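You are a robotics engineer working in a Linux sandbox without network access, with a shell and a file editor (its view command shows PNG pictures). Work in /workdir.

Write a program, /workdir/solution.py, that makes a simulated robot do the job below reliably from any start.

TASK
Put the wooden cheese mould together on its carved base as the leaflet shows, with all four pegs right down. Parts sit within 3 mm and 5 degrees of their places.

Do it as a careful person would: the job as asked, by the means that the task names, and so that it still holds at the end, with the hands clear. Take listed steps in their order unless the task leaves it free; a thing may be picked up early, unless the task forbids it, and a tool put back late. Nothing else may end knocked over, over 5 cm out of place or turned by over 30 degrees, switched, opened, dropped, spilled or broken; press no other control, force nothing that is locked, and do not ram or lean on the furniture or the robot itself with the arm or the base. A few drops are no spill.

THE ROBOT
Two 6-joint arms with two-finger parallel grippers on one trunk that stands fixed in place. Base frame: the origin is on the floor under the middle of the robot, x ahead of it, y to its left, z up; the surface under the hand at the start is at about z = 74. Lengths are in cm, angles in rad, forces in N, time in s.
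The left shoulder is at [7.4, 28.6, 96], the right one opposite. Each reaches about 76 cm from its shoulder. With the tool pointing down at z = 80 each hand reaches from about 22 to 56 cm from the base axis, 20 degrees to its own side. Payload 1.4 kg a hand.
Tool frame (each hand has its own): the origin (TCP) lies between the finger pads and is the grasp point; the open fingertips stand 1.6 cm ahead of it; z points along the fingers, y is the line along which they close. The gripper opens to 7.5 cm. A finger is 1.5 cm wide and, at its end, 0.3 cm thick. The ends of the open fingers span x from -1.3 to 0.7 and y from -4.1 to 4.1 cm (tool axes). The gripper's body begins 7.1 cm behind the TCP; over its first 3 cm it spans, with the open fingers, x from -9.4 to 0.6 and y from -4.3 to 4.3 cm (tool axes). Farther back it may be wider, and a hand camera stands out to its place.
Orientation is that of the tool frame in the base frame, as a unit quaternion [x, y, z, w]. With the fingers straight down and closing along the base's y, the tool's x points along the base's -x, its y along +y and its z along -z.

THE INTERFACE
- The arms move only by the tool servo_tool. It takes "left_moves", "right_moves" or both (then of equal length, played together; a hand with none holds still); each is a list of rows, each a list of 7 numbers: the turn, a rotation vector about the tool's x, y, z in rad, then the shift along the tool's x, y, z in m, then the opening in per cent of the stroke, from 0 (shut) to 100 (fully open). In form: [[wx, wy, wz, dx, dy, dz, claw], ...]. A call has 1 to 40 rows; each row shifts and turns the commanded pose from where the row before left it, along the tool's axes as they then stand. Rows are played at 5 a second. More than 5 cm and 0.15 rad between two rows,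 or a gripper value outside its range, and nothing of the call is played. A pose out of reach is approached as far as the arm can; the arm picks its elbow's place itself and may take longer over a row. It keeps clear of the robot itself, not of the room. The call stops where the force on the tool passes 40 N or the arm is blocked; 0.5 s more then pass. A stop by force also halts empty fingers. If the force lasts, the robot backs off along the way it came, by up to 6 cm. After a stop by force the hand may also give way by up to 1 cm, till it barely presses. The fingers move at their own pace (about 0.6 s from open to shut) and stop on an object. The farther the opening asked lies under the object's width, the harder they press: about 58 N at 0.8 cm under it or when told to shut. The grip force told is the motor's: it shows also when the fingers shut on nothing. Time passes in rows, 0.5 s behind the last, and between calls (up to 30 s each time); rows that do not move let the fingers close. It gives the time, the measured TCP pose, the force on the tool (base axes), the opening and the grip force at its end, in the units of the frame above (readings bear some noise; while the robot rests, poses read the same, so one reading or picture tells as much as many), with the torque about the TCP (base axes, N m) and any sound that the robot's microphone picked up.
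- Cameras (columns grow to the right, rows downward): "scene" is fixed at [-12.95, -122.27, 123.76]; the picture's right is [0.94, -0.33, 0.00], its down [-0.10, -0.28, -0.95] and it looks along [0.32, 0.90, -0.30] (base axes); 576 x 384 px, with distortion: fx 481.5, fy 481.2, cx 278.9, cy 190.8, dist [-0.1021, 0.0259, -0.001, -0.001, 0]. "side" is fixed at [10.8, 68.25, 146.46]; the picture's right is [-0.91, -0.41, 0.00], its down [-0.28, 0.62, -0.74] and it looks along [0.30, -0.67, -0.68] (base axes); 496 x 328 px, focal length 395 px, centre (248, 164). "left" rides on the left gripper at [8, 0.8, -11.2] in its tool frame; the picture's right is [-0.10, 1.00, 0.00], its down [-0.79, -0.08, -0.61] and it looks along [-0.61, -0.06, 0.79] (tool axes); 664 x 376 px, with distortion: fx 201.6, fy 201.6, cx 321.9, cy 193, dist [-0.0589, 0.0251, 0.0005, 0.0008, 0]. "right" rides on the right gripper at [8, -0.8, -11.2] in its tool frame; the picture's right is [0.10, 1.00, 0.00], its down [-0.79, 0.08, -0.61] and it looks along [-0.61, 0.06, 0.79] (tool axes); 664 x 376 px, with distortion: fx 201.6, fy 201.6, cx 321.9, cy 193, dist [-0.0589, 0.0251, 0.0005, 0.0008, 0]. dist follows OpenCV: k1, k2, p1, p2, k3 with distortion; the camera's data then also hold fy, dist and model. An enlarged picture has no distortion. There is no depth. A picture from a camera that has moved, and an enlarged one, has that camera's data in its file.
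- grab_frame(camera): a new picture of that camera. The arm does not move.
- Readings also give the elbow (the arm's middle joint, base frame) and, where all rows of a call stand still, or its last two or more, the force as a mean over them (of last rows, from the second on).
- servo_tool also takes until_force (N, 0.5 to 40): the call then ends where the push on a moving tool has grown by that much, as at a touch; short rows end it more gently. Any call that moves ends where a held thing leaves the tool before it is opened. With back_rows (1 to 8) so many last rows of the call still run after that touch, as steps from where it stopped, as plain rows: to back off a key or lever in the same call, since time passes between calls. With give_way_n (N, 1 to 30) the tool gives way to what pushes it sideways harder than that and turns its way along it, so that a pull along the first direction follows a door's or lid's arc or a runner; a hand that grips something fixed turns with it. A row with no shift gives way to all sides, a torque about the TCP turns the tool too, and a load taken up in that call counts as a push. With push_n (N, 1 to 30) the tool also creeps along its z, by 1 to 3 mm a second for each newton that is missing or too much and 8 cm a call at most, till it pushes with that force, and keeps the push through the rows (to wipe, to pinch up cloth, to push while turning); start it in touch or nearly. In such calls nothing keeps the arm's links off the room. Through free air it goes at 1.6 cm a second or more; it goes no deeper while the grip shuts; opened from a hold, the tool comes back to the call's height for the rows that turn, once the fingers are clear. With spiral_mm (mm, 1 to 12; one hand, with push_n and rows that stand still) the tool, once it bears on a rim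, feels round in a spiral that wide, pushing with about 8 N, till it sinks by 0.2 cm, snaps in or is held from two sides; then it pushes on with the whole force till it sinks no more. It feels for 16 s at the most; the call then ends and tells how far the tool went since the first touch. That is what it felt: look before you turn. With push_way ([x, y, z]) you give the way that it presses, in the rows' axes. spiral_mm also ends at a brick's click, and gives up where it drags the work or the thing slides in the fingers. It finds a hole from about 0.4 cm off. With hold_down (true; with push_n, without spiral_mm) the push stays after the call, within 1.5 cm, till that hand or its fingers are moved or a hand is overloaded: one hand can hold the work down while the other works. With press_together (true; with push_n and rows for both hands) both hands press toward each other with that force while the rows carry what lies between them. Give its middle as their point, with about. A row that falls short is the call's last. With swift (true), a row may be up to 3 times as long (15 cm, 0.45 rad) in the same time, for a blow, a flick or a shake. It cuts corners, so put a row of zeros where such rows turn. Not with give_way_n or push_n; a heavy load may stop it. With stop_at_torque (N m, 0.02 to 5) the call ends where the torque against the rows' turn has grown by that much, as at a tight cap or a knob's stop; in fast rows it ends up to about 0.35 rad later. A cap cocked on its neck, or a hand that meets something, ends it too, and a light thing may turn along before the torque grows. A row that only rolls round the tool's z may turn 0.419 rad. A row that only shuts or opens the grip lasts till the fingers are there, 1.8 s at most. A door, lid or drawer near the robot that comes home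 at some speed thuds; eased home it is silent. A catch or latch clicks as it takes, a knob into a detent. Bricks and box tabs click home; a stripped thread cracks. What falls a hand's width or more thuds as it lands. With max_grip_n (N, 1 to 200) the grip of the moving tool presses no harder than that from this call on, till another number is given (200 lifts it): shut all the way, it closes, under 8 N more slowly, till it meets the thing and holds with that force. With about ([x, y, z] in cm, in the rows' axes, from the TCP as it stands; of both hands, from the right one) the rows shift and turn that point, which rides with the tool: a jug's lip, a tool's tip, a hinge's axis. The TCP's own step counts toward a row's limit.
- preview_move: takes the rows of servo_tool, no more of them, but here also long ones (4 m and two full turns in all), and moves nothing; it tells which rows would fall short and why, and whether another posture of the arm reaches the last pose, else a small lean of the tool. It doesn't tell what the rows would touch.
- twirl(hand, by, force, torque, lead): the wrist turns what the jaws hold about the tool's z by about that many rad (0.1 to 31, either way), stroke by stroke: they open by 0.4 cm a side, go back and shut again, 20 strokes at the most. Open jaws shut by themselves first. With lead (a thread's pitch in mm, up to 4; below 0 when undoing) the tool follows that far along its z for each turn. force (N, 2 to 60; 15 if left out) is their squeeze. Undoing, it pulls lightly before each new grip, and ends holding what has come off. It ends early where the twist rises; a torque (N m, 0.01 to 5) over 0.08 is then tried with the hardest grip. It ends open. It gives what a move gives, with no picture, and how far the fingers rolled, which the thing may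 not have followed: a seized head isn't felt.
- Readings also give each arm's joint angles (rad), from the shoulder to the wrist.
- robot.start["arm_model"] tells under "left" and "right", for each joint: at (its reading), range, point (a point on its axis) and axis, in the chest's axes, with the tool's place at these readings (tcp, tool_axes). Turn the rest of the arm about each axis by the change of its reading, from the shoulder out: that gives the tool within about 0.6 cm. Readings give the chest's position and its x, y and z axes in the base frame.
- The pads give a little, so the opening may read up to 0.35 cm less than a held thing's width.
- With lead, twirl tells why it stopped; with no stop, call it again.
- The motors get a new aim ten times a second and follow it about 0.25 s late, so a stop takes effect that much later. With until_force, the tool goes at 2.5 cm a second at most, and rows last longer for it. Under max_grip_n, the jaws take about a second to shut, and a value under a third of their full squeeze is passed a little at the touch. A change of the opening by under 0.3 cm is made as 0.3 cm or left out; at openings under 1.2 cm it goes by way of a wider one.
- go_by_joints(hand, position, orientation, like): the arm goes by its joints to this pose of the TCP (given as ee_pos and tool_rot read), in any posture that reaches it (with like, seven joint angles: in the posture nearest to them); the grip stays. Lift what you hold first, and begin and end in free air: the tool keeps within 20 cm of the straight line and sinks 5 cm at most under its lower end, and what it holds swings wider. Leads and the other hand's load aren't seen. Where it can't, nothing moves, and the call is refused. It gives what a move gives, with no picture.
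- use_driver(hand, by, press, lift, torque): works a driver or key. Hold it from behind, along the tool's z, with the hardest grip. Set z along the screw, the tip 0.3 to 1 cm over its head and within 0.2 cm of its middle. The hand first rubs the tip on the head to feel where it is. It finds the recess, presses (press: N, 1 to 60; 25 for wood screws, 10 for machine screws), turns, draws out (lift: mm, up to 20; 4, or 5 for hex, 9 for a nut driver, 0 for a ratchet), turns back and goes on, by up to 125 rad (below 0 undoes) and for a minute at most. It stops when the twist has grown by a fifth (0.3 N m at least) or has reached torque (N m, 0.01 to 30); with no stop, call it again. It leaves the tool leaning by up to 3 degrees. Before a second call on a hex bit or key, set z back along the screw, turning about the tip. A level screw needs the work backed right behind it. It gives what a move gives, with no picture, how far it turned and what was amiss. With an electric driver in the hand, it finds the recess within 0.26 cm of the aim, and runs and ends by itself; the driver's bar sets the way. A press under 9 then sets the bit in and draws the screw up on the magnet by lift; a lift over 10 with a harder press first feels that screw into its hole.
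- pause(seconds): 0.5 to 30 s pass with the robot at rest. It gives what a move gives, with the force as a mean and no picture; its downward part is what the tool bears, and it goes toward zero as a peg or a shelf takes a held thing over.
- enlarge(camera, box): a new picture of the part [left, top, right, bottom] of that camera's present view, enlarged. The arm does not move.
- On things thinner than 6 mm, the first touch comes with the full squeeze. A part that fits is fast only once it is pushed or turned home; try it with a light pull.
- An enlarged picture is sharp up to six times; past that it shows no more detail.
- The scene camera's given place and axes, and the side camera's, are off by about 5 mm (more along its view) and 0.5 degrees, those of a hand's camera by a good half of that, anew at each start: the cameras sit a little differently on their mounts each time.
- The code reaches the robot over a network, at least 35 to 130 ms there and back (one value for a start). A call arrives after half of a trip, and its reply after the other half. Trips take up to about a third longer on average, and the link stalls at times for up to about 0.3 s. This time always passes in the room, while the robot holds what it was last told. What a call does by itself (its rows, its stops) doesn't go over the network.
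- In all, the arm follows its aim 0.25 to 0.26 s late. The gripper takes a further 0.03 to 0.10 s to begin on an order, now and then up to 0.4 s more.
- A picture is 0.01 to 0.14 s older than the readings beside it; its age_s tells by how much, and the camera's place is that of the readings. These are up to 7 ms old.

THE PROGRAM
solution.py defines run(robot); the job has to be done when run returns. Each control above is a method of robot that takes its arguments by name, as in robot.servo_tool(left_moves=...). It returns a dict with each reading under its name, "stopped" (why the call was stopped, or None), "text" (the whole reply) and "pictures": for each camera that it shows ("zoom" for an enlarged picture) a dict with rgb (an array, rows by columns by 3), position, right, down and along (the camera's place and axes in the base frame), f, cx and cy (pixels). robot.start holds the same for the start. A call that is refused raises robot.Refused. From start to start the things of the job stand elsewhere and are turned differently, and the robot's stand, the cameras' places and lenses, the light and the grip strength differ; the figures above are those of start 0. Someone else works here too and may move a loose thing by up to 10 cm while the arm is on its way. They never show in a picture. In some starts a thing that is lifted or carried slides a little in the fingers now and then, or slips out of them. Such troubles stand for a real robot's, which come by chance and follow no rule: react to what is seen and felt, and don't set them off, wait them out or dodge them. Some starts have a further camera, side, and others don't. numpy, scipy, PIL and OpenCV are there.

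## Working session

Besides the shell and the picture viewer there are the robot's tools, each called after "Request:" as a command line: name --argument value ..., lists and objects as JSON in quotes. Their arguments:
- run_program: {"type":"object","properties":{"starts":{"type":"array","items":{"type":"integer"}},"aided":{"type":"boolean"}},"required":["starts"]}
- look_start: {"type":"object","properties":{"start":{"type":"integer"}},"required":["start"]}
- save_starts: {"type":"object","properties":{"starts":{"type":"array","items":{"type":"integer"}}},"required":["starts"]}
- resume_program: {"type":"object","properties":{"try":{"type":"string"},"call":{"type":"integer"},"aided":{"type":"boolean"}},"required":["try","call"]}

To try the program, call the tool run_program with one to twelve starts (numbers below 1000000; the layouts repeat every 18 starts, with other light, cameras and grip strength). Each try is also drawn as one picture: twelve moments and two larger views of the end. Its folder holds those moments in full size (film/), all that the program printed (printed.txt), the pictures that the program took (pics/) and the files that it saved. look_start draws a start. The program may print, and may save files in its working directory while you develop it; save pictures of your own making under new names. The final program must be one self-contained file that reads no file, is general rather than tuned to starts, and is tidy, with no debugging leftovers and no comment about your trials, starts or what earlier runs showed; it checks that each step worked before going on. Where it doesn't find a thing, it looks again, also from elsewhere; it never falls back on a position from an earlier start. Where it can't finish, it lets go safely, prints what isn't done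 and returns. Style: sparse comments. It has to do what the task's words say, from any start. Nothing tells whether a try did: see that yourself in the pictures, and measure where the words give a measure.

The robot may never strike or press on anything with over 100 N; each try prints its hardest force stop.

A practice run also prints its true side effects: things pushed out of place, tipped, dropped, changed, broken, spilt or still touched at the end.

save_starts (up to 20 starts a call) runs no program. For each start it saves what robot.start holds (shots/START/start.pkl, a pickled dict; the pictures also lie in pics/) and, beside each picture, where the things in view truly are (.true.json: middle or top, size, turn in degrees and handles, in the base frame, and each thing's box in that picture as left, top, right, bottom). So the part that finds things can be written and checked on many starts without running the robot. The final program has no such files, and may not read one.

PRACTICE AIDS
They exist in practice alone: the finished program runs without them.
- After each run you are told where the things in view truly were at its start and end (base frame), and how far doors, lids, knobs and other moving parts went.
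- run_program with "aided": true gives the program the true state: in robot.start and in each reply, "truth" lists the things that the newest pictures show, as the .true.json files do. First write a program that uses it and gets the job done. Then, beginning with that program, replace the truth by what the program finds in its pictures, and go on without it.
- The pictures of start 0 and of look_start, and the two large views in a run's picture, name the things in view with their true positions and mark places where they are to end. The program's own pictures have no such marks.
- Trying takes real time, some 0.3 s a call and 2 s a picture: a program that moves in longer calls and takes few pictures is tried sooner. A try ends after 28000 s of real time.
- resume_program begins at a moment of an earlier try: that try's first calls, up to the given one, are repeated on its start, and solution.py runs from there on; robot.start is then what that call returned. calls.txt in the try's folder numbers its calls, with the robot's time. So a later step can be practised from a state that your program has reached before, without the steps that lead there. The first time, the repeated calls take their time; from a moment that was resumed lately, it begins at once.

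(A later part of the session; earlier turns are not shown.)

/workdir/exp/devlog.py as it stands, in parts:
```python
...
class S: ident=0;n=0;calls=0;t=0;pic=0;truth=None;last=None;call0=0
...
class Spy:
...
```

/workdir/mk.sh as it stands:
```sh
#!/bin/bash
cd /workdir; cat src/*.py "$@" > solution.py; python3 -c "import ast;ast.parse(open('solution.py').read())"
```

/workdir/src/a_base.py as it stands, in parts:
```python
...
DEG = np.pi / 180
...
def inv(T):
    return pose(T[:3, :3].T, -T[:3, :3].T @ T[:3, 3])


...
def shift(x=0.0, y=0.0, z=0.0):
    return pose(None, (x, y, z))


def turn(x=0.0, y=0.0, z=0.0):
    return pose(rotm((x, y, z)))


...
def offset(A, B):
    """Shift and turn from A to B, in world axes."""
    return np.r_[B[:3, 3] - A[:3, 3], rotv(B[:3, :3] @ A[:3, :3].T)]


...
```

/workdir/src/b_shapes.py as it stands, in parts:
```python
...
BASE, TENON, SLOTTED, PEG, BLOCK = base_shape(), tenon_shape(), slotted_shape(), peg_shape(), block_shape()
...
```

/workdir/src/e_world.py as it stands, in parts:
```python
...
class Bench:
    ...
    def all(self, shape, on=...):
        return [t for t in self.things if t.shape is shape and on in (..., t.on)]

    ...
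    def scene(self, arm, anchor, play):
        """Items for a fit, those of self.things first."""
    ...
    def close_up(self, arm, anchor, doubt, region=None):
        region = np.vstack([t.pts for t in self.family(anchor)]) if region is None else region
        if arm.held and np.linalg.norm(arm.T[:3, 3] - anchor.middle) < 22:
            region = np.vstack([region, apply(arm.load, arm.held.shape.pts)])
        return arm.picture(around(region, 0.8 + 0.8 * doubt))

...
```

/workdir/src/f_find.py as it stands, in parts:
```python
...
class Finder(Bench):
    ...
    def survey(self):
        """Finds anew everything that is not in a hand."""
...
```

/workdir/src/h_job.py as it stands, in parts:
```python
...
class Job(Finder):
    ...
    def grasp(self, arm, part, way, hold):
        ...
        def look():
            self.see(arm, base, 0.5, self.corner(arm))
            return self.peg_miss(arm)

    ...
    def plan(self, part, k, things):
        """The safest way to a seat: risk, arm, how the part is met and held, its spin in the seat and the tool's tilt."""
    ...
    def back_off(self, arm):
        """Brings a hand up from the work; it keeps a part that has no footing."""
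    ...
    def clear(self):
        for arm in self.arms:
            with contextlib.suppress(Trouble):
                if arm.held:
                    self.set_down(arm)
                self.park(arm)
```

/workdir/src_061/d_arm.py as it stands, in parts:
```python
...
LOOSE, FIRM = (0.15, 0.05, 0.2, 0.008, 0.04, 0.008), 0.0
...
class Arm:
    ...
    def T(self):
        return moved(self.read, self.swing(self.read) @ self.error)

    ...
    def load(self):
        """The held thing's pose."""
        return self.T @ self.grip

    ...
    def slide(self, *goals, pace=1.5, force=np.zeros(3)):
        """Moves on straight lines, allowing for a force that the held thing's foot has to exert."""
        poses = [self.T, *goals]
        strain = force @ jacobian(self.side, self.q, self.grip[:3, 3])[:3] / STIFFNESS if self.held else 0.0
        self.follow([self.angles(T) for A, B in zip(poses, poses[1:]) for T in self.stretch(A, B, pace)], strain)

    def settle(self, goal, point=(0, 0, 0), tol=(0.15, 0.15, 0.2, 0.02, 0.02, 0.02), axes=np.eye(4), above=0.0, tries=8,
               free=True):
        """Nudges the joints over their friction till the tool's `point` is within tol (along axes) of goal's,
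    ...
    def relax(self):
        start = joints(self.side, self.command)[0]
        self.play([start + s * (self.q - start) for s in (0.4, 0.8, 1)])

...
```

```bash
cd /workdir && cat src/e_world.py src/f_find.py
```

```text
# ---------------------------------------------------------------- keeping track of things

# Shifts and turns in a thing's own axes: its play in a seat, the same when it may have ridden up,
# and how much of a measured offset it keeps.
PLAY = {TENON: (0.4, 0.08, 0.1, 0.015, 0.012, 0.012), SLOTTED: (0.15, 0.4, 0.05, 0.02, 0.006, 0.03),
        PEG: (0.06, 0.06, 0.4, 0.02, 0.02, 0)}
ASKEW = {TENON: (0.4, 0.06, 0.25, 0.015, 0.04, 0.012), SLOTTED: (0.08, 0.4, 0.2, 0.03, 0.03, 0.03),
         PEG: (0.2, 0.06, 0.4, 0.03, 0.03, 0)}
KEEPS = {TENON: (1, 0.5, 0.3, 0.3, 0.3, 0.5), SLOTTED: (0.5, 1, 0.3, 0.3, 0.3, 1), PEG: (0.5, 0.5, 1, 0.5, 0.5, 0)}
TILTING = {TENON: (0, 0, 0, 0.2, 0.12, 0.12), SLOTTED: (0, 0, 0, 0.2, 0.12, 0.12), PEG: (0, 0, 0, 0.12, 0.12, 0)}
STRAYS = {TENON: grid((0, 2.5, 0.1), (2, 0.6, 0.3)), SLOTTED: grid((1, 2.5, 0.1), (5, 0.1, 0.025)), PEG: grid((2, 3.5, 0.15))}
SLIPS = {LOOSE: grid((0, 2.6, 0.2), (2, 2.2, 0.2), (4, 0.45, 0.025)), IN_HOLE: grid((2, 1.2, 0.1))}
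# Only its short edges tell where a lone wall is along its length, and how a peg hangs in the fingers.
ENDS = 5


class Bench:
    """`things` are those whose places are known; `lost` holds the others as families: a thing and what sits on it."""

    def __init__(self, robot):
        self.arms = [Arm(robot, 'left'), Arm(robot, 'right')]
        self.base, self.block = Thing(BASE, np.eye(4)), Thing(BLOCK, np.eye(4))
        pegs = [Thing(PEG, seat, self.block, seat) for seat in BLOCK_SEATS]
        self.things, self.area = [], None
        self.lost = [[self.base], [self.block, *pegs]] + [[Thing(shape, np.eye(4))] for shape in (TENON, SLOTTED) * 2]

    def other(self, arm):
        return self.arms[arm.side > 0]

    def all(self, shape, on=...):
        return [t for t in self.things if t.shape is shape and on in (..., t.on)]

    def family(self, root):
        return [root] + [t for t in self.things if t.on is root]

    def vacant(self, root, seat):
        return all(np.linalg.norm((t.seat - seat)[:2, 3]) > 2 for t in sum(self.lost, self.things) if t.on is root)

    def scene(self, arm, anchor, play):
        """Items for a fit, those of self.things first."""
        items = []
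        for t in self.things:
            if t is arm.held:
                items.append(Item(t.shape, inv(arm.mount) @ arm.grip, arm.slack, rides=True, pivot=inv(arm.grip)[:3, 3],
                                  ends=ENDS if t.shape is PEG and arm.slack == LOOSE else 1))
            elif t.on is anchor:
                items.append(Item(t.shape, anchor.T @ t.seat @ twist(t.stray * KEEPS[t.shape]), play[t.shape]))
            else:
                slack = TILTING[t.shape] if t.propped and t is anchor else 0.0
                items.append(Item(t.shape, t.T, slack, used=t is anchor, pivot=t.shape.middle, ends=ENDS if t.wall else 1))
        if (other := self.other(arm)).held is anchor:
            items += gripper_items(anchor.T @ inv(other.grip), other.gap, rides=False)
        return items + gripper_items(inv(arm.mount), arm.gap) + [Item(STAND, np.eye(4), used=False)]

    def guesses(self, arm, view, anchor, doubt):
        """Camera poses from which the anchor would look as in the picture, likeliest first."""
        C, items = arm.camera, self.scene(arm, anchor, PLAY)
        step = 0.1 + 0.1 * doubt
        heights = (2, min(doubt, 1.6), 0.4) if anchor.wall else (2, 0.3 * doubt, 0.6)
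        moves = grid((0, doubt, step), (1, doubt, step), heights, (5, 0.05 * doubt, step / 9))
        middle = shift(*anchor.middle)
        reach = np.clip(0.9 * step * view.f / np.linalg.norm(C[:3, 3] - anchor.middle), 2.5, 10)
        chosen = [k for k, item in enumerate(items) if item.used and not item.rides]
        score = scan(view, items, seen_from(C, items), chosen, inv(C) @ middle @ moves @ inv(middle) @ C, reach)
        score -= 0.02 * (moves[:, :2, 3] ** 2).sum(1) / doubt ** 2
        for _ in range(10 if anchor.wall else 3):
            best = moves[score.argmax()]
            yield middle @ inv(best) @ inv(middle) @ C
            score[np.linalg.norm((moves - best)[:, :3, 3] * (1, 1, anchor.wall), axis=1) < 0.6] -= 1
        yield C

    def match(self, arm, view, C, anchor, doubt, play=PLAY):
        """Fits the anchor, what sits on it and what the hand holds; gives the share of edges found, camera and items."""
        items = self.scene(arm, anchor, play)
        slack = (*[0.3 + 0.35 * doubt] * 2, 0.1 + 0.3 * doubt, *[0.005 + 0.01 * doubt] * 2, 0.03)
        windows = (max(12, int(view.f / 25)), max(10, int(view.f / 45)), 6, 4)[doubt < 2.5:]
        C = fit(view, C, items, slack, shift(*(C @ inv(arm.mount))[:3, 3]), windows)
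        poses, before, jumped = seen_from(C, items), [copy.copy(item) for item in items], []
        for k, (t, item) in enumerate(zip(self.things, items)):
            if item.used and t is not anchor and item.share < 0.9 and (arm.slack in SLIPS or not item.rides):
                moves = item.pivot @ (SLIPS[arm.slack] if item.rides else STRAYS[t.shape]) @ inv(item.pivot)
                score = scan(view, items, poses, [k], poses[k] @ moves @ inv(poses[k]), max(3, view.f / 150))
                score -= 0.015 * np.linalg.norm(moves[:, :3, 3], axis=1)
                if score.max() > score[len(score) // 2] + 0.03:
                    item.T = item.T @ moves[score.argmax()]
                    jumped.append(k)
        if jumped:
            C = fit(view, C, items, slack, shift(*(C @ inv(arm.mount))[:3, 3]), windows[-3:])
            for k in jumped:
                if items[k].share < before[k].share + 0.06:
                    items[k] = before[k]
        fixed, own = [item for item in items if item.used and not item.rides], items[self.things.index(anchor)]
        share = sum(item.found for item in fixed) / (sum(item.seen for item in fixed) + 5)
        return max(share, own.found / (own.seen + 10) - 0.05), C, items

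    def close_up(self, arm, anchor, doubt, region=None):
        region = np.vstack([t.pts for t in self.family(anchor)]) if region is None else region
        if arm.held and np.linalg.norm(arm.T[:3, 3] - anchor.middle) < 22:
            region = np.vstack([region, apply(arm.load, arm.held.shape.pts)])
        return arm.picture(around(region, 0.8 + 0.8 * doubt))

    def look(self, arm, view, anchor, doubt=0.6, least=0.6, play=PLAY):
        """Measures the anchor, what sits on it and what the hand holds; tells whether the anchor was found.
        A difference along the table moves the things; one in height or tilt is the arm's, unless the anchor is propped."""
        fits = []
        for C in self.guesses(arm, view, anchor, doubt):
            fits.append(self.match(arm, view, C, anchor, doubt, play))
            if fits[-1][0] > (0.85 if anchor is self.base else 0.94):
                break
        share, C, items = max(fits, key=lambda f: f[0])
        if share < least:
            return False
        tool = C @ inv(arm.mount)
        along = flat(*arm.T[:2, 3], 0, -offset(arm.T, tool)[5]) @ shift(*-tool[:2, 3])
        along = arm.T @ inv(tool) if anchor.propped else along
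        arm.correct(along @ tool)
        for t, item in zip(self.things, items):
            if item.used:
                t.share = item.share if item.seen > 6 else np.nan
                if t is arm.held:
                    arm.grip = arm.mount @ item.T if t.share > 0.6 else arm.grip
                    t.T = arm.load
                else:
                    t.T = along @ (item.T if t.share > 0.6 else t.T)
        return True

    def see(self, arm, anchor, doubt=0.6, region=None):
        """Looks, and looks again more widely where the anchor or the held thing is not as expected."""
        view = self.close_up(arm, anchor, doubt, region)
        if not self.look(arm, view, anchor, doubt, 0.72):
            view = self.close_up(arm, anchor, doubt + 2)
            if not self.look(arm, view, anchor, doubt + 2, 0.68):
                raise Trouble(f'the {anchor.name} is not where it was')
        if arm.held and arm.held.share < 0.65 and arm.slack != IN_HOLE:
            grip, slack = arm.grip, arm.slack
            arm.slack, view = LOOSE, self.close_up(arm, anchor, 1.5)
            self.look(arm, view, anchor)
            if arm.held.share < 0.45:
                raise Trouble(f'the {arm.held.name} has shifted in the {arm.name} hand')
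            old, new = (apply(inv(arm.mount) @ T, arm.held.shape.pts) for T in (grip, arm.grip))
            if (np.linalg.norm(np.cross(old, new), axis=1) / np.linalg.norm(old, axis=1)).max() < 0.1:
                arm.grip, arm.slack = grip, slack
        return view

    def calibrate(self, arm):
        """Finds where the fingers truly are in their camera's view."""
        view = arm.picture(apply(arm.T, box((-4, 1.5), (-5.2, 5.2), (-2, 2.5))))
        fingers = [Item(FINGERS[s], shift(y=s * arm.gap / 2)) for s in (-1, 1)]
        moves = grid((0, 0.8, 0.1), (1, 0.8, 0.1), (2, 0.9, 0.3))
        mount = arm.mount @ inv(moves[scan(view, fingers, seen_from(arm.mount, fingers), [0, 1], moves, 6).argmax()])
        mount = fit(view, mount, fingers, (0.3, 0.3, 0.3, 0.003, 0.003, 0.003), mount, (12, 8, 6, 4))
        if min(f.share for f in fingers) > 0.5:
            arm.mount, arm.calibrated = mount, True

    def travel(self, arm, goal):
        """Up, over and down to the goal, above everything on the table."""
        body = np.vstack([gripper_points(arm.gap)] + ([apply(arm.grip, arm.held.shape.pts)] if arm.held else []))
        floor = max([81.5] + [t.pts[:, 2].max() for t in sum(self.lost, self.things) if t.on]) + 2.8

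        def raised(T):
            pts = apply(T, body)
            return shift(z=max(0, (np.interp(pts[:, 0], (18, 22), (max(floor, 88), floor)) - pts[:, 2]).max())) @ T

        A, B = raised(arm.T), raised(goal)
        path = arm.stretch(arm.T, A, 2) + [raised(T) for T in arm.stretch(A, B, 4, True)] + arm.stretch(B, goal, 2)
        arm.follow([arm.angles(T) for T in path])
        arm.rejoin()
        if arm.held:
            arm.held.T = arm.load

    def park(self, arm):
        goal = flat(24, 44 * arm.side, 97, 0.6 * arm.side) @ DOWN
        if np.linalg.norm(arm.T[:3, 3] - goal[:3, 3]) > 4:
            self.travel(arm, goal)

    def go(self, arm, goal):
        self.park(self.other(arm))
        self.travel(arm, goal)


# ---------------------------------------------------------------- finding things

ON_SIDE = shift(0, WALL_H / 2, THICK / 2) @ turn(x=np.pi / 2)
RESTS = {BASE: [np.eye(4)], BLOCK: [np.eye(4)], TENON: [np.eye(4), ON_SIDE], SLOTTED: [np.eye(4), ON_SIDE],
         PEG: [shift(-3.5, 0, 0.29) @ turn(y=84 * DEG)]}
WALL_FLIPS = shift(z=WALL_H / 2) @ np.vstack([spins(2), spins(2) @ turn(x=np.pi)]) @ shift(z=-WALL_H / 2)
SYMMETRIES = {TENON: WALL_FLIPS, SLOTTED: WALL_FLIPS, PEG: spins(72)}
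WALL_LEANS = [turn(y=pitch * DEG) @ turn(x=roll * DEG) for pitch in range(-26, 27, 13) for roll in np.arange(0, 180, 22.5)]
LEANS = {TENON: WALL_LEANS, SLOTTED: WALL_LEANS, PEG: [turn(y=pitch * DEG) for pitch in range(30, 151, 15)]}
ASLANT = shift(z=2.3) @ spins(8) @ turn(y=25 * DEG)
# For the left hand: x, y, z, heading and tilt.
LOOKOUTS = [(41, 22, 100.5, 0, 7), (26, 22, 100.5, 0, 2), (38, 34, 99.5, -70, 0), (36, 6, 99, 0, 8), (36, 42, 100.5, 20, 5),
            (47, 12, 96, -20, 12), (27, 12, 97, -40, -4)]


def shades(view):
    return np.dstack([tint(view.soft), np.log(view.soft.mean(2) + 12)])


def table_shade(view, C):
    uv = view.project(apply(inv(C), box(np.arange(28, 62, 2), np.arange(-50, 51, 2), (TABLE_Z,))))
    return np.median(sample(shades(view), uv[view.inside(uv)][None])[0], axis=0)


def colours(view, C, grey, hiders):
    """Each pixel's colour; BLACK where the hiders are."""
    shade = shades(view) - grey
    colour = np.linalg.norm(shade[:, :, None, :2] - TINT[:BLACK], axis=3).argmin(2)
    colour[(colour == PALE) & (shade[..., 2] < -0.55)] = GREY
    colour[(colour < ORANGE) & (shade[..., 2] > -0.9) & (shade[..., 0] > np.maximum(0.13, 1.25 * shade[..., 1]))] = BROWN
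    w, h = view.size // 4
    rays = view.rays(box(range(w), range(h), (0,))[:, :2] * 4 + 1.5)
    hidden = cast(rays, hiders, seen_from(C, hiders), 0.3)[1].reshape(w, h).T >= 0
    return np.where(cv2.resize(hidden.astype(np.uint8), colour.shape[::-1]), BLACK, colour)


def patches(colour, kinds, least=3):
    return cv2.morphologyEx(np.isin(colour, kinds).astype(np.uint8), cv2.MORPH_OPEN, np.ones((least, least), np.uint8))


@functools.lru_cache(None)
def probes(shape):
    """Points spread over a shape's edges."""
    ends = np.vstack([s.pts[s.edges[:, :2]] for s in shape.solids])
    pts = np.vstack([ends[:, 0] + t * (ends[:, 1] - ends[:, 0]) for t in np.linspace(0, 1, 9)])
    chosen = [pts[0]]
    for _ in range(40):
        chosen.append(pts[np.linalg.norm(pts[:, None] - chosen, axis=2).min(1).argmax()])
    return np.array(chosen)


def leaning(shape):
    """Rests of any tilt, a little above the table."""
    return [shift(*-apply(T, shape.middle)[:2], 1 - apply(T, shape.pts)[:, 2].min()) @ T for T in LEANS.get(shape, ())]


def candidates(view, C, colour, spots, thing, rests, most):
    """Poses over the spots in which a thing that rests so would fill a patch of its colour, and their misfit."""
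    shape = thing.shape
    mask = patches(colour, (PALE, BROWN) if shape is BLOCK else shape.colour, 1 if shape is PEG else 3)
    inward = cv2.distanceTransform(mask, cv2.DIST_L2, 3) - cv2.distanceTransform(1 - mask, cv2.DIST_L2, 3)
    hidden = patches(colour, (BLACK, PALE, BROWN) if shape is BASE else BLACK)
    yaws = yaw_of(thing.T) + np.arange(-90, 270 if shape is PEG else 90, 7.5) * DEG

    def depths(pts):
        X = apply(inv(C), pts)
        uv = view.project(X)
        return sample(inward, uv) * X[..., 2] / view.f, (sample(hidden, uv) > 0) | ~view.inside(uv)

    def misfits(pts):
        depth, unseen = depths(pts)
        rim = np.sort(np.where(unseen, 1.0, np.clip(depth, 0, 2)), axis=1)[:, :pts.shape[1] // 2].mean(1)
        return np.where(unseen, 0.35, np.clip(-depth, 0, 1.5)).mean(1) + 0.4 * rim

    for rest in rests if len(spots) else ():
        pts = apply(rest, probes(shape))
        depth, unseen = depths(spots[:, None] + pts.mean(0))
        places = spots[(depth[:, 0] > -0.5) | unseen[:, 0] & (shape is BASE)]
        if not len(places):
            continue
        table = [misfits(places[:, None] + apply(turn(z=yaw), pts)) for yaw in yaws]
        misfit, best = np.min(table, axis=0), np.argmin(table, axis=0)
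        for _ in range(6 if shape is PEG else 3):
            k = misfit.argmin()
            if misfit[k] < (0.5 if shape is BASE else most):
                yield misfit[k], flat(*places[k], yaws[best[k]]) @ rest
            misfit[np.linalg.norm(places - places[k], axis=1) < 7] = 9


class Finder(Bench):
    @contextlib.contextmanager
    def supposing(self, family, T, propped=False):
        """Tries a lost family at T; it stays there if it is taken off the lost list meanwhile."""
        poses, move = [t.T for t in family], T @ inv(family[0].T)
        for t in family:
            t.T = move @ t.T
        family[0].propped = propped
        self.things += family
        yield family[0]
        if family in self.lost:
            del self.things[-len(family):]
            for t, before in zip(family, poses):
                t.T = before

    def paint(self, arm, view, grey):
        """Each pixel's colour, without the known things that stand up from the table."""
        hiders = gripper_items(inv(arm.mount), arm.gap) + [Item(t.shape, t.T) for t in self.things if t is not self.base]
        colour = colours(view, arm.camera, grey, hiders)
        view.cover = patches(colour, PALE, 7) > 0
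        return colour

    def offers(self, arm, view, grey, spots, tilted=False):
        """Misfit, lost family, pose and whether that is a propped one, for the patches over these spots."""
        colour, again = self.paint(arm, view, grey), self.area is not None
        if self.base in self.things and not tilted:
            spots = spots + BASE_H * UP * (distance(spots[:, None] + UP, [self.base]) < 0)[:, None]
        for family in {f[0].shape: f for f in self.lost}.values():
            shape, free = family[0].shape, np.ones(len(spots), bool)
            for t in self.things:
                if not t.on and t is not self.base and t is not arm.held and PEG not in (t.shape, shape):
                    apart = 3 if again else 10 if t.shape is shape else 4.5
                    free &= np.linalg.norm(spots[:, :2] - t.middle[:2], axis=1) > apart
            rests = leaning(shape) if tilted else RESTS[shape]
            for misfit, T in candidates(view, arm.camera, colour, spots[free], family[0], rests, 0.45 if again else 0.3):
                touches = shape in LEANS and distance(apply(T, probes(shape)), self.things) < 0.5
                yield misfit, family, T, again and (tilted or touches or family[0].wall and T[2, 2] < 0.5)

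    def trials(self, arm, view, offers, handicap=0.0):
        """Fits what is offered; gives the same with the share of edges found in place of the misfit."""
        fits = []
        for _, family, T, propped in offers:
            with self.supposing(family, T, propped) as root:
                share, C, items = self.match(arm, view, next(self.guesses(arm, view, root, 2)), root, 3)
                if propped:
                    root.T = arm.camera @ inv(C) @ items[self.things.index(root)].T
                if self.sees(arm, view, root, 0.5):
                    fits.append((share - handicap, family, root.T, propped))
        return fits

    def identify(self, arm, grey, pts):
        """Zooms in on these points, and tells whether a lost thing was found there."""
        view, near = arm.picture(around(pts, 3.5)), np.arange(-4, 4.1, 0.5)
        spots, fits = box(pts[:, 0].mean() + near, pts[:, 1].mean() + near, (TABLE_Z,)), []
        for tilted in (False, True):
            if not tilted or self.area is not None and all(f[0] < 0.88 for f in fits):
                offers = sorted(self.offers(arm, view, grey, spots, tilted), key=lambda offer: offer[0])
                fits += self.trials(arm, view, offers[:14], 0.04 * tilted)
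        return self.accept(arm, view, fits)

    def accept(self, arm, view, fits):
        """Takes the best of these fits among the known things if it is good enough, and tells whether it was."""
        if all(f[0] < 0.65 for f in fits):
            return False
        _, family, T, propped = max(fits, key=lambda f: f[0])
        with self.supposing(family, T, propped) as root:
            found = (not self.known(root) and self.look(arm, view, root, 1 if propped else 3, 0.86 if root.shape is PEG else 0.8)
                     and self.sees(arm, view, root, 0.4))
            if found:
                self.lost.remove(family)
            if found and propped:
                up = UP + RESTS[root.shape][-1][2, :3]
                root.T = max(root.T @ SYMMETRIES[root.shape], key=lambda T: T[2, :3] @ up)
        return found

    def known(self, wall):
        """Whether this wall is only another sight of one that has been found."""
        return wall.wall and any(np.linalg.norm(t.middle - wall.middle) < (10 if t.shape is wall.shape and not t.on else 4)
                                 and np.abs(np.diag(inv(t.T) @ wall.T)).min() > 0.95
                                 for t in self.things if t.wall and t is not wall)

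    def sees(self, arm, view, thing, share=0.8):
        """Whether so much of the thing is in the view and not behind the robot's stand. A peg must show
        from behind everything: its shaft alone looks like any dark edge."""
        X, hiders = apply(inv(arm.camera) @ thing.T, probes(thing.shape)), [Item(STAND, np.eye(4))]
        if thing.shape is PEG:
            hiders, share = [item for item in self.scene(arm, thing, PLAY) if not item.used], 0.8
        free = cast(X / X[:, 2:], hiders, seen_from(arm.camera, hiders))[0] > X[:, 2] - 0.8
        return thing in self.things and (free & view.inside(view.project(X))).mean() > share

    def try_holes(self, arm, family, root, seats):
        """Looks whether a lost peg stands in one of these holes, or leans in its mouth."""
        view, peg = self.close_up(arm, root, 4), family[0]
        seats = [seat for seat in seats if self.vacant(root, seat)]
        for seat in seats:
            peg.on, peg.seat = root, seat
            with self.supposing(family, root.T @ seat @ shift(z=1)):
                if self.look(arm, view, root, 2) and peg.share > 0.75:
                    self.lost.remove(family)
                    return
            peg.on = None
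        leans = [(0, family, root.T @ seat @ lean, True) for seat in seats for lean in ASLANT]
        self.accept(arm, view, self.trials(arm, view, leans))

    def remote(self, T):
        """Whether this is outside the area in which the things stood at first."""
        return self.area is not None and (np.maximum(self.area[0] - T[:3, 3], T[:3, 3] - self.area[1])[:2] > 0).any()

    def search(self, arm):
        """Goes through the patches of wood in the hand's view, the likeliest first."""
        view, missed = arm.picture(), []
        grey = table_shade(view, arm.camera)
        for root in (self.block, self.base):
            if self.sees(arm, view, root):
                self.paint(arm, close := self.close_up(arm, root, 4), grey)
                self.look(arm, close, root, 4, 0.75)
        spots = box(np.arange(14, 70), np.arange(-60, 61), (TABLE_Z,))
        spots = spots[np.linalg.norm(spots[:, :2] - arm.camera[:2, 3], axis=1) < 36]
        while self.lost and len(missed) < 3:
            offers = [(misfit - 0.25 * (family[0] is self.base) + 0.2 * self.remote(T), apply(T, family[0].shape.pts))
                      for misfit, family, T, _ in self.offers(arm, view, grey, spots)]
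            offers = [(misfit, pts) for misfit, pts in offers
                      if all(np.linalg.norm(apply(arm.T, p) - pts.mean(0)) > 5 for p in missed)]
            if not offers:
                break
            pts = min(offers, key=lambda offer: offer[0])[1]
            if not self.identify(arm, grey, pts):
                missed.append(apply(inv(arm.T), pts.mean(0)))
        for root, seats in ((self.block, BLOCK_SEATS), (self.base, SEATS[PEG])):
            for family in [f for f in self.lost if f[0].shape is PEG and self.sees(arm, view, root)]:
                self.try_holes(arm, family, root, seats)

    def survey(self):
        """Finds anew everything that is not in a hand."""
        held = [arm.held for arm in self.arms if arm.held]
        self.lost += [self.family(t) for t in self.things if not t.on and t not in held]
        self.things = held
        for (x, y, z, heading, tilt), arm in itertools.product(LOOKOUTS, self.arms):
            if not self.lost and all(arm.calibrated for arm in self.arms):
                break
            with contextlib.suppress(Trouble):
                self.go(arm, flat(x, y * arm.side, z, heading * arm.side * DEG) @ DOWN @ turn(y=-tilt * DEG))
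            if not arm.calibrated and not arm.held:
                self.calibrate(arm)
            self.search(arm)
        if self.lost:
            raise Trouble('not found: ' + ', '.join(family[0].name for family in self.lost))
        if self.area is None:
            pts = np.vstack([t.pts for t in self.things])
            self.area = pts.min(0), pts.max(0)
```

```bash
cd /workdir && cat src/b_shapes.py | head -120; ls runs/065_start200; grep -v "^ *\(look\|fit\)" runs/065_start200/printed.txt | tail -30 | cut -c1-220
```

```text
# ---------------------------------------------------------------- shapes (cm)

TABLE_Z = 74.0
DECK, BASE_H = 1.4, 2.0
WALL_H, THICK = 6.0, 1.6
SEAT = 5.82
HOLE_X, GAUGE_X, TENON_TOP = 7.2, 4.0, 4.1
PEG_LEN, PEG_SHAFT = 7.0, 5.2
BLOCK_SEATS = [shift(x, 0, 0.5) for x in (-6, -2, 2, 6)]

GREY, PALE, ORANGE, BROWN, BLACK = range(5)
TINT = np.array([[0.0, 0.0], [0.16, 0.42], [0.5, 0.6], [0.5, 0.28], [0.03, 0.03]])
SHADE = np.array([0.3, 0.0, 0.3, 1.1, 1.1])


class Solid:
    """A convex piece: its planes, and its edges with the two planes that meet in each."""

    def __init__(self, pts):
        self.pts = np.asarray(pts, float)
        hull = ConvexHull(self.pts)
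        _, first, face = np.unique(hull.equations.round(4) + 0.0, axis=0, return_index=True, return_inverse=True)
        face = face.ravel()
        self.planes = hull.equations[first]
        self.edges = np.array([[*np.delete(tri, k), face[i], face[j]]
                               for i, tri in enumerate(hull.simplices)
                               for k, j in enumerate(hull.neighbors[i]) if j > i and face[i] != face[j]])


class Shape:
    """Convex pieces, and marks on them: segments (from, to) that are dark to their left, or thin dark lines."""

    def __init__(self, colour, pieces, marks=(), lines=()):
        self.colour = colour
        self.solids = [Solid(p) for p in pieces]
        self.marks = np.array(marks, float).reshape(-1, 2, 3)
        self.lines = np.array(lines, float).reshape(-1, 2, 3)
        self.pts = np.vstack([s.pts for s in self.solids])
        self.middle = (self.pts.min(0) + self.pts.max(0)) / 2


def box(xs, ys, zs):
    return np.array([[x, y, z] for x in xs for y in ys for z in zs], float)


def bevelled(xs, ys, zs, c):
    pts = box(xs, ys, zs)
    return np.vstack([pts - c * np.sign(pts - pts.mean(0)) * (1 - axis) for axis in np.eye(3)])


def ring(r, z, x=0.0, n=20):
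    a = np.arange(n) * 2 * np.pi / n
    return np.c_[x + r * np.cos(a), r * np.sin(a), np.full(n, z)]


def loop(pts):
    return list(zip(pts, np.roll(pts, -1, axis=0)))


def base_shape():
    pieces = [bevelled((-11.5, 11.5), (-9, 9), (0, DECK), 0.13)]
    pieces += [bevelled((-4.92, 4.92), ys, (1, BASE_H), 0.07).clip((-9, -9, DECK))
               for ys in ((-4.92, 4.92), (6.72, 7.42), (-6.72, -7.42))]
    petal = np.array([[0.34, 0, 0], [1.98, -0.6, 0], [3.95, 0, 0], [1.98, 0.6, 0]]) + BASE_H * UP
    star = [e for k in range(8) for e in loop(apply(turn(z=k * np.pi / 4), petal))]
    frame = loop(np.array([[1, 1, 0], [-1, 1, 0], [-1, -1, 0], [1, -1, 0]]) * 4.27 + BASE_H * UP)
    return Shape(ORANGE, pieces, star, frame)


def tenon_shape():
    pieces, holes = [box((-5, 5), (-0.8, 0.8), (0, WALL_H))], []
    for s in (-1, 1):
        pieces.append(np.vstack([box((s * 5, s * 8.6), (-0.8, 0.8), (1.9, TENON_TOP)),
                                 box((s * 9,), (-0.58, 0.58), (2.12, 3.88))]))
        holes += loop(ring(0.41, TENON_TOP, s * HOLE_X))
    return Shape(PALE, pieces, holes)


def slotted_shape():
    y, z = (-0.8, 0.8), (1.75, 4.25)
    pieces = [box((-8.6, 8.6), y, (0, z[0])), box((-8.6, 8.6), y, (z[1], WALL_H)), box((-4.92, 4.92), y, z)]
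    return Shape(PALE, pieces + [box((s * 6.72, s * 8.6), y, z) for s in (-1, 1)])


def peg_shape():
    head = [ring(0.84, PEG_SHAFT)]
    head += [ring(0.62 + 0.22 * np.cos(a), PEG_LEN - 0.22 + 0.22 * np.sin(a)) for a in np.arange(5) * np.pi / 8]
    return Shape(BROWN, [np.vstack([ring(0.2, 0), ring(0.35, 0.55), ring(0.35, PEG_SHAFT)]), np.vstack(head)])


def block_shape():
    return Shape(PALE, [box((-8, 8), (-1.8, 1.8), (0, 3.2))], [e for T in BLOCK_SEATS for e in loop(ring(0.41, 3.2, T[0, 3]))])


# A finger in the tool frame: height behind the TCP, back edge, thickness.
FINGER = np.array([[-1.42, -0.44, 0.24], [-0.8, -1.06, 0.36], [0.8, -2.3, 0.61], [1.6, -2.81, 0.81], [3.2, -5.0, 1.46],
                   [4.7, -9.5, 1.95], [6.4, -9.5, 2.2]])


def finger_shape(side):
    cuts = [box((0.62, back), (0, side * thick), (-h,)) for h, back, thick in FINGER]
    return Shape(BLACK, [np.vstack(pair) for pair in zip(cuts, cuts[1:])])


BASE, TENON, SLOTTED, PEG, BLOCK = base_shape(), tenon_shape(), slotted_shape(), peg_shape(), block_shape()
FINGERS = {s: finger_shape(s) for s in (-1, 1)}
PALM = Shape(BLACK, [box((-9.5, 0.8), (-4.4, 4.4), (-9.2, -6.2)), box((-7.4, -1.4), (-3, 3), (-20, -9.2))])
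WRIST = ring(7, -14.5, -4.4, 8)
STAND = Shape(BLACK, [box((-20, 16.4), (-41.5, 41.5), (79, 86))])
COLUMN = Shape(BLACK, [box((-6.3, 6.3), (-6.3, 6.3), (86, 106))])
NAMES = {BASE: 'base', TENON: 'tenon wall', SLOTTED: 'slotted wall', PEG: 'peg', BLOCK: 'peg block'}


class Thing:
    """A thing on the table or, with `on` and `seat` (a pose in that one's frame), in another thing.
    A `propped` one has fallen on or against something, and may have any height and tilt."""

    def __init__(self, shape, T, on=None, seat=None):
calls.txt
film
film.png
fit007.jpg
fit008.jpg
fit009.jpg
fit010.jpg
fit017.jpg
fit018.jpg
fit019.jpg
fit020.jpg
fit026.jpg
fit028.jpg
fit035.jpg
fit044.jpg
fit046.jpg
fit053.jpg
fit062.jpg
fit064.jpg
fit072.jpg
fit081.jpg
fit083.jpg
fit091.jpg
fit100.jpg
fit102.jpg
fit110.jpg
fit121.jpg
fit123.jpg
fit133.jpg
fit144.jpg
fit146.jpg
fit151.jpg
fit160.jpg
fit162.jpg
fit168.jpg
fit177.jpg
fit178.jpg
fit186.jpg
fit187.jpg
log.txt
pics
plays.pkl
printed.txt
solution.py
states.pkl
0 l peg-6 m0 rise 2.0 share 0.95 dz 0.01 true (75.6, 0)
1 l peg+6 m3 rise 1.9 share 0.95 dz 0.02 true (75.6, 0)
2 l peg-6 m5 rise 2.1 share 0.95 dz 0.01 true (75.6, 0)
3 l peg+6 m5 rise 1.8 share 0.96 dz -0.03 true (75.6, 0)
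4 l peg-2 m4 rise 1.9 share 0.96 dz -0.02 true (75.6, 0)
5 r peg-6 m6 rise 1.9 share 0.97 dz -0.15 true (75.6, 0)
6 l peg+6 m0 rise 1.8 share 0.96 dz -0.05 true (75.6, 0)
7 l peg-6 m4 rise 1.6 share 0.10 dz 0.00 true (77.0, 11)
the peg block is not where it was
the peg block is not where it was
```

```bash
cd /workdir && tail -60 runs/065_start200/log.txt | cut -c1-200; tail -45 runs/065_start200/calls.txt | cut -c1-160
```

```text
[114 174s]    claw 3.14 3.14
[115 177s]    slide miss [-0.01 -0.01  0.23] [-0.05 -0.21  0.00] F [-0.2, 0.0, -0.4]
[116 179s]    claw 2.9 2.94
[121 193s] look right peg block 0.96 [ 36.22  13.25 -85.95] err [-0.88] [-0.61  0.61] f 394  
[122 196s]    slide miss [-0.04  0.23 -0.19] [0.45 0.15 0.58] F [-0.3, -1.4, 1.0]
[123 196s] look right peg block 0.95 [ 36.16  13.39 -85.82] err [-0.83] [-0.75  0.60] f 411  
[125 199s]    settle True 2 [-0.08  0.21 -0.23] [-0.16  0.16  0.42]
[126 201s]    slide miss [ 0.03  0.06 -0.19] [0.11 0.07 0.14] F [-0.3, -1.0, -0.6]
[127 202s]    settle True 1 [-0.05 -0.06 -0.16] [-0.11  0.31  0.19]
[128 204s]    claw 0 1.52
[129 206s]    slide miss [-0.38 -0.33 -0.50] [-1.00  1.12 -0.09] F [0.7, -0.1, 0.8]
[131 208s]    settle False 2 [-0.50 -0.45 -0.46] [-0.97  1.11 -0.12]
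[132 211s]    slide miss [-0.04 -0.09  0.24] [ 0.01 -0.02 -0.01] F [1.4, 2.1, 0.0]
[133 211s] look right peg block 0.97 [ 36.48  14.05 -88.82] err [-0.98] [-0.60  0.57] f 357  
[133 211s]        HELD peg 0.69 [ -5.79  -0.12   2.64   3.42   3.64 168.10] true-est [-0.04 -0.02  0.07] grip [-0.34  0.00  7.08]
[134 213s]    slide miss [0.10 0.12 0.17] [ 0.29 -0.21 -0.00] F [-1.4, -2.2, -0.2]
[135 214s] >> back_off
[137 217s]    claw 3.12 3.12
[138 220s]    slide miss [-0.05  0.05  0.57] [ 0.12 -0.16 -0.03] F [0.3, 0.4, -0.2]
[139 222s]    claw 2.9 2.85
[144 236s] look left peg block 0.98 [ 36.97  13.05 -89.46] err [-0.15] [ 0.31 -0.29] f 397  
[145 239s]    slide miss [ 0.11  0.01 -0.00] [ 0.06 -0.31  0.16] F [0.0, -0.4, -0.6]
[146 239s] look left peg block 0.96 [ 36.93  13.14 -89.60] err [-0.16] [ 0.82 -0.15] f 416  
[147 241s]    slide miss [ 0.10 -0.16  0.05] [-0.30 -0.07 -0.14] F [0.6, -0.2, 0.1]
[148 242s]    settle True 1 [-0.03  0.05 -0.04] [0.21 0.29 0.03]
[149 243s]    claw 0 1.54
[150 246s]    slide miss [ 0.07 -0.03  0.27] [-0.09 -0.21  0.01] F [0.2, 0.1, -0.3]
[151 246s] look left peg block 0.96 [ 36.95  13.29 -89.64] err [-0.21] [0.99 0.04] f 360  
[151 246s]        HELD peg 0.97 [ 5.93 -0.06  2.25  0.27  0.64  0.01] true-est [-0.07 -0.02  0.05] grip [-0.36  0.00  6.96]
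[152 248s]    slide miss [ 0.16 -0.09 -0.00] [ 0.05 -0.13 -0.02] F [-0.3, 0.4, 0.2]
[153 250s] >> back_off
[155 252s]    claw 3.14 3.14
[156 255s]    slide miss [ 0.05 -0.04  0.23] [-0.09 -0.17  0.07] F [-0.9, -0.8, -0.1]
[157 257s]    claw 2.9 2.85
[160 260s] look left peg block 0.97 [ 36.66  13.34 -89.77] err [-0.12] [ 1.49 -0.15] f 380  
[161 263s]    slide miss [ 0.14 -0.11  0.15] [-0.46 -0.32 -0.18] F [-0.3, -0.7, 0.4]
[162 263s] look left peg block 0.95 [ 36.62  13.37 -89.59] err [-0.13] [ 1.50 -0.02] f 426  
[163 265s]    slide miss [ 0.15 -0.12  0.08] [-0.33 -0.30 -0.21] F [-0.4, -0.1, 0.1]
[164 266s]    settle True 1 [-0.09 -0.05  0.03] [-0.06  0.21 -0.29]
[165 268s]    claw 0 1.54
[166 269s]    slide miss [-0.01 -0.11 -0.13] [-0.31  0.08 -0.50] F [-0.7, -0.8, -0.3]
[167 271s]    slide miss [ 0.37 -0.00  0.46] [-0.24 -0.91  0.03] F [0.0, 0.3, -1.8]
[168 271s] look left peg block 0.10 [ 36.62  13.37 -89.59] err [-0.13] [ 1.50 -0.02] f 423 FAILED 
[168 271s]        HELD peg 0.97 [-6.05  0.09  0.41 -1.21 -0.64  0.27] true-est [-0.00  0.30  0.89] grip [-0.45  0.00  6.90]
[169 274s]    slide miss [ 0.66 -0.01 -0.68] [-0.09 -1.46 -0.05] F [-1.2, 0.7, 2.7]
[170 276s] >> back_off
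[172 278s]    claw 3.14 3.14
[173 281s]    slide miss [-0.01  0.03  0.15] [0.02 0.17 0.04] F [-0.1, -0.1, -0.9]
[174 283s]    claw 2.9 2.85
[177 286s] look left peg block 0.13 [ 36.62  13.37 -89.59] err [-0.13] [ 1.50 -0.02] f 399 FAILED 
[178 286s] look left peg block 0.58 [ 36.62  13.37 -89.59] err [-0.13] [ 1.50 -0.02] f 268 FAILED 
[178 286s] TROUBLE the peg block is not where it was
[178 286s] >> back_off
[180 292s]    slide miss [-0.01 -0.01  0.25] [-0.09 -0.23  0.07] F [-0.7, 0.2, -0.3]
[181 293s]    claw 2.9 2.82
[186 308s] look right peg block 0.26 [ 36.62  13.37 -89.59] err [-0.83] [-0.75  0.60] f 433 FAILED 
[187 308s] look right peg block 0.42 [ 36.62  13.37 -89.59] err [-0.83] [-0.75  0.60] f 329 FAILED 
[187 308s] TROUBLE the peg block is not where it was
[187 308s] >> back_off
[189 314s]    slide miss [-0.01  0.11  0.56] [ 0.43 -0.26  0.03] F [0.5, 1.2, 0.8]
147 240.9 s servo_tool
148 242.0 s servo_tool
149 243.4 s servo_tool
150 245.6 s servo_tool
151 245.7 s enlarge
152 248.3 s servo_tool
153 249.5 s servo_tool
154 250.7 s servo_tool
155 252.3 s servo_tool
156 255.2 s servo_tool
157 256.7 s servo_tool
158 259.3 s servo_tool
159 260.1 s go_by_joints
160 260.3 s enlarge
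161 262.7 s servo_tool
162 262.8 s enlarge
163 265.0 s servo_tool
164 266.1 s servo_tool
165 267.5 s servo_tool
166 269.2 s servo_tool
167 271.4 s servo_tool
168 271.5 s enlarge
169 274.4 s servo_tool
170 275.6 s servo_tool
171 276.9 s servo_tool
172 278.3 s servo_tool
173 281.1 s servo_tool
174 282.6 s servo_tool
175 285.4 s servo_tool
176 286.3 s go_by_joints
177 286.4 s enlarge
178 287.1 s enlarge
179 289.1 s servo_tool
180 291.9 s servo_tool
181 293.4 s servo_tool
182 300.3 s servo_tool
183 301.2 s go_by_joints
184 306.8 s servo_tool
185 307.6 s go_by_joints
186 307.8 s enlarge
187 308.6 s enlarge
188 310.9 s servo_tool
189 313.7 s servo_tool
190 319.4 s servo_tool
191 320.2 s go_by_joints
```

```bash
cd /workdir && ls runs/065_start200/pics | tail -20; cat mont2.py
```

```text
174_zoom.json
174_zoom.png
176_zoom.json
176_zoom.png
181_zoom.json
181_zoom.png
191_zoom.json
191_zoom.png
194_zoom.json
194_zoom.png
200_zoom.json
200_zoom.png
210_zoom.json
210_zoom.png
211_zoom.json
211_zoom.png
221_zoom.json
221_zoom.png
222_zoom.json
222_zoom.png
import sys,glob
from PIL import Image,ImageDraw
def mont(files,out,cols=3,w=560):
    ims=[Image.open(f).convert('RGB') for f in files]
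    h=int(w*ims[0].size[1]/ims[0].size[0])
    M=Image.new('RGB',(w*cols,h*((len(ims)+cols-1)//cols)))
    for i,(im,f) in enumerate(zip(ims,files)):
        im=im.resize((w,h));ImageDraw.Draw(im).text((3,3),f.split('/')[-1],fill='yellow')
        M.paste(im,((i%cols)*w,(i//cols)*h))
    M.save(out)
if __name__=='__main__':
    mont(sys.argv[4:],sys.argv[1],int(sys.argv[2]),int(sys.argv[3]))
```

```bash
cd /workdir && cd runs/065_start200 && python3 ../../mont2.py /tmp/m.png 2 620 fit162.jpg fit168.jpg fit177.jpg fit178.jpg
```

```text
(no output)
```

View /tmp/m.png

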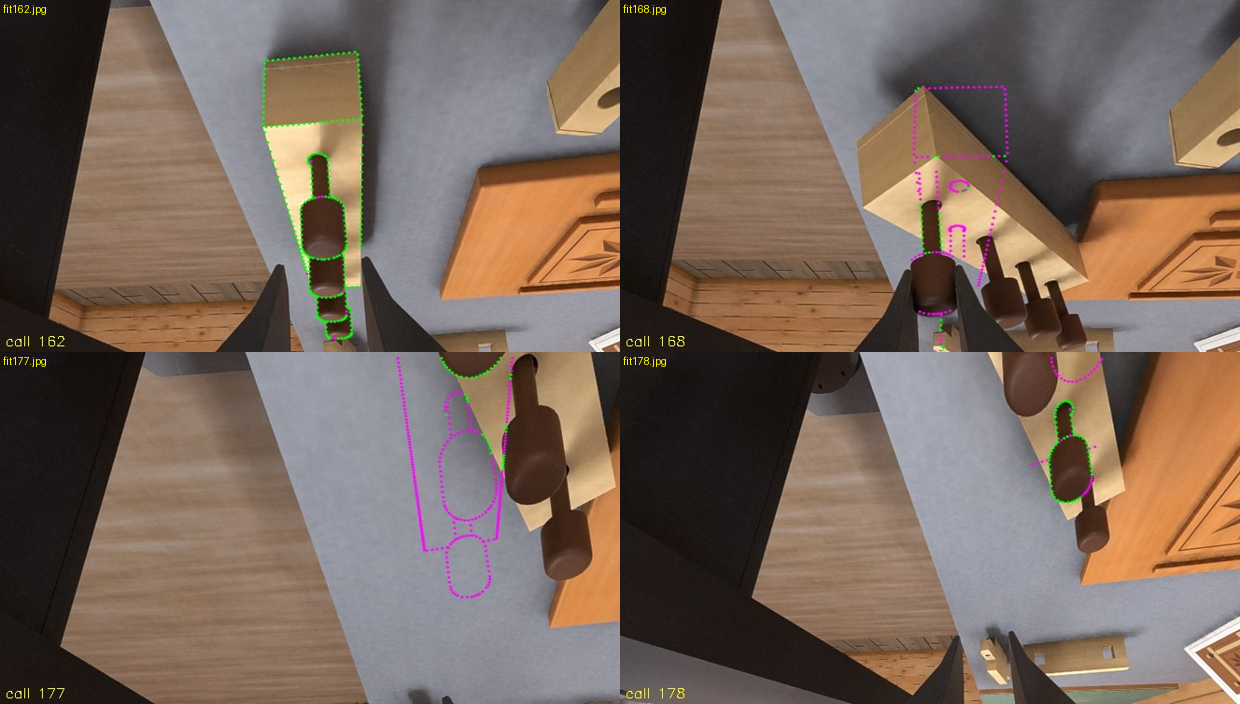

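```bash
cd /workdir && cat > exp/e25.py <<'EOF'
def run(robot):
    spy=Spy(robot);job=S.job=Job(spy);job.survey();out=[]
    rng=np.random.default_rng(int(abs(sum(robot.start['pictures']['scene']['position']))*1e4))
    def truth():
        tr=[t for t in S.truth if t['name']=='peg block']
        return tr and (tr[0]['centre'],tr[0]['tilt'],tr[0].get('yaw',tr[0].get('turn')))
    for n in range(8):
        pegs=sorted(job.all(PEG,job.block),key=lambda t:t.seat[0,3]);peg=pegs[[0,3][n%2]]
        kind=('in','in','side','side','out','out','in','out')[n]
        risk,arm,way,hold,spin,tilt=job.plan(peg,int(rng.integers(4)),job.things)
        try:
            job.grasp(arm,peg,way,hold)
            s=np.sign(peg.seat[0,3]);m=5*DEG
            P=job.block.T@peg.seat@shift(z=1.3)
            g=P@{'in':turn(y=-s*m),'out':turn(y=s*m),'side':turn(x=m)}[kind]@inv(P)@arm.T
            T0=arm.T
            arm.slide(g,pace=.3);arm.settle(g,arm.grip[:3,3],(.2,.2,.25,.02,.02,.1),tries=2,free=False)
            start,err=arm.T,arm.error;B=job.block.T
            got=(B[:3,:3].T@offset(T0,start)[3:])/DEG
            arm.slide(shift(z=0.9)@start,pace=.5);h=arm.T[2,3];arm.slack=FIRM
            view=job.close_up(arm,job.block,1);tr=truth()
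            ok=job.look(arm,view,job.block,1,.7)
            out.append('%d %s peg%+d %s got side %.1f out %.1f rise %.1f share %.2f dz %.2f true %s'%(n,arm.name[0],peg.seat[0,3],kind,got[0],s*got[1],h-start[2,3],S.last[0],arm.T[2,3]-h,tr))
            arm.error=err;job.block.T=B;arm.slide(start,T0,pace=.4);arm.relax()
            arm.held,peg.on,peg.T=None,job.block,job.block.T@peg.seat
            job.back_off(arm)
        except Trouble as e:
            out.append(str(e));job.back_off(arm);job.survey()
    job.clear();print('\n'.join(out))
EOF
./mk.sh exp/devlog.py exp/e25.py; python3 - <<'EOF'
import json,glob
f=sorted(glob.glob('/workdir/shots/*/pics/*scene.true.json'))[0]
d=json.load(open(f));d=d if isinstance(d,list) else d.get('things',d)
print([t for t in d if t['name']=='peg block'])
EOF
```

```text
[{'name': 'peg block', 'centre': [22.0, -6.7, 75.6], 'size': [16.0, 3.6, 3.2], 'yaw': -89.0, 'tilt': 0, 'foot_top_z': [74.0, 77.2], 'box': [253, 210, 275, 234]}]
```

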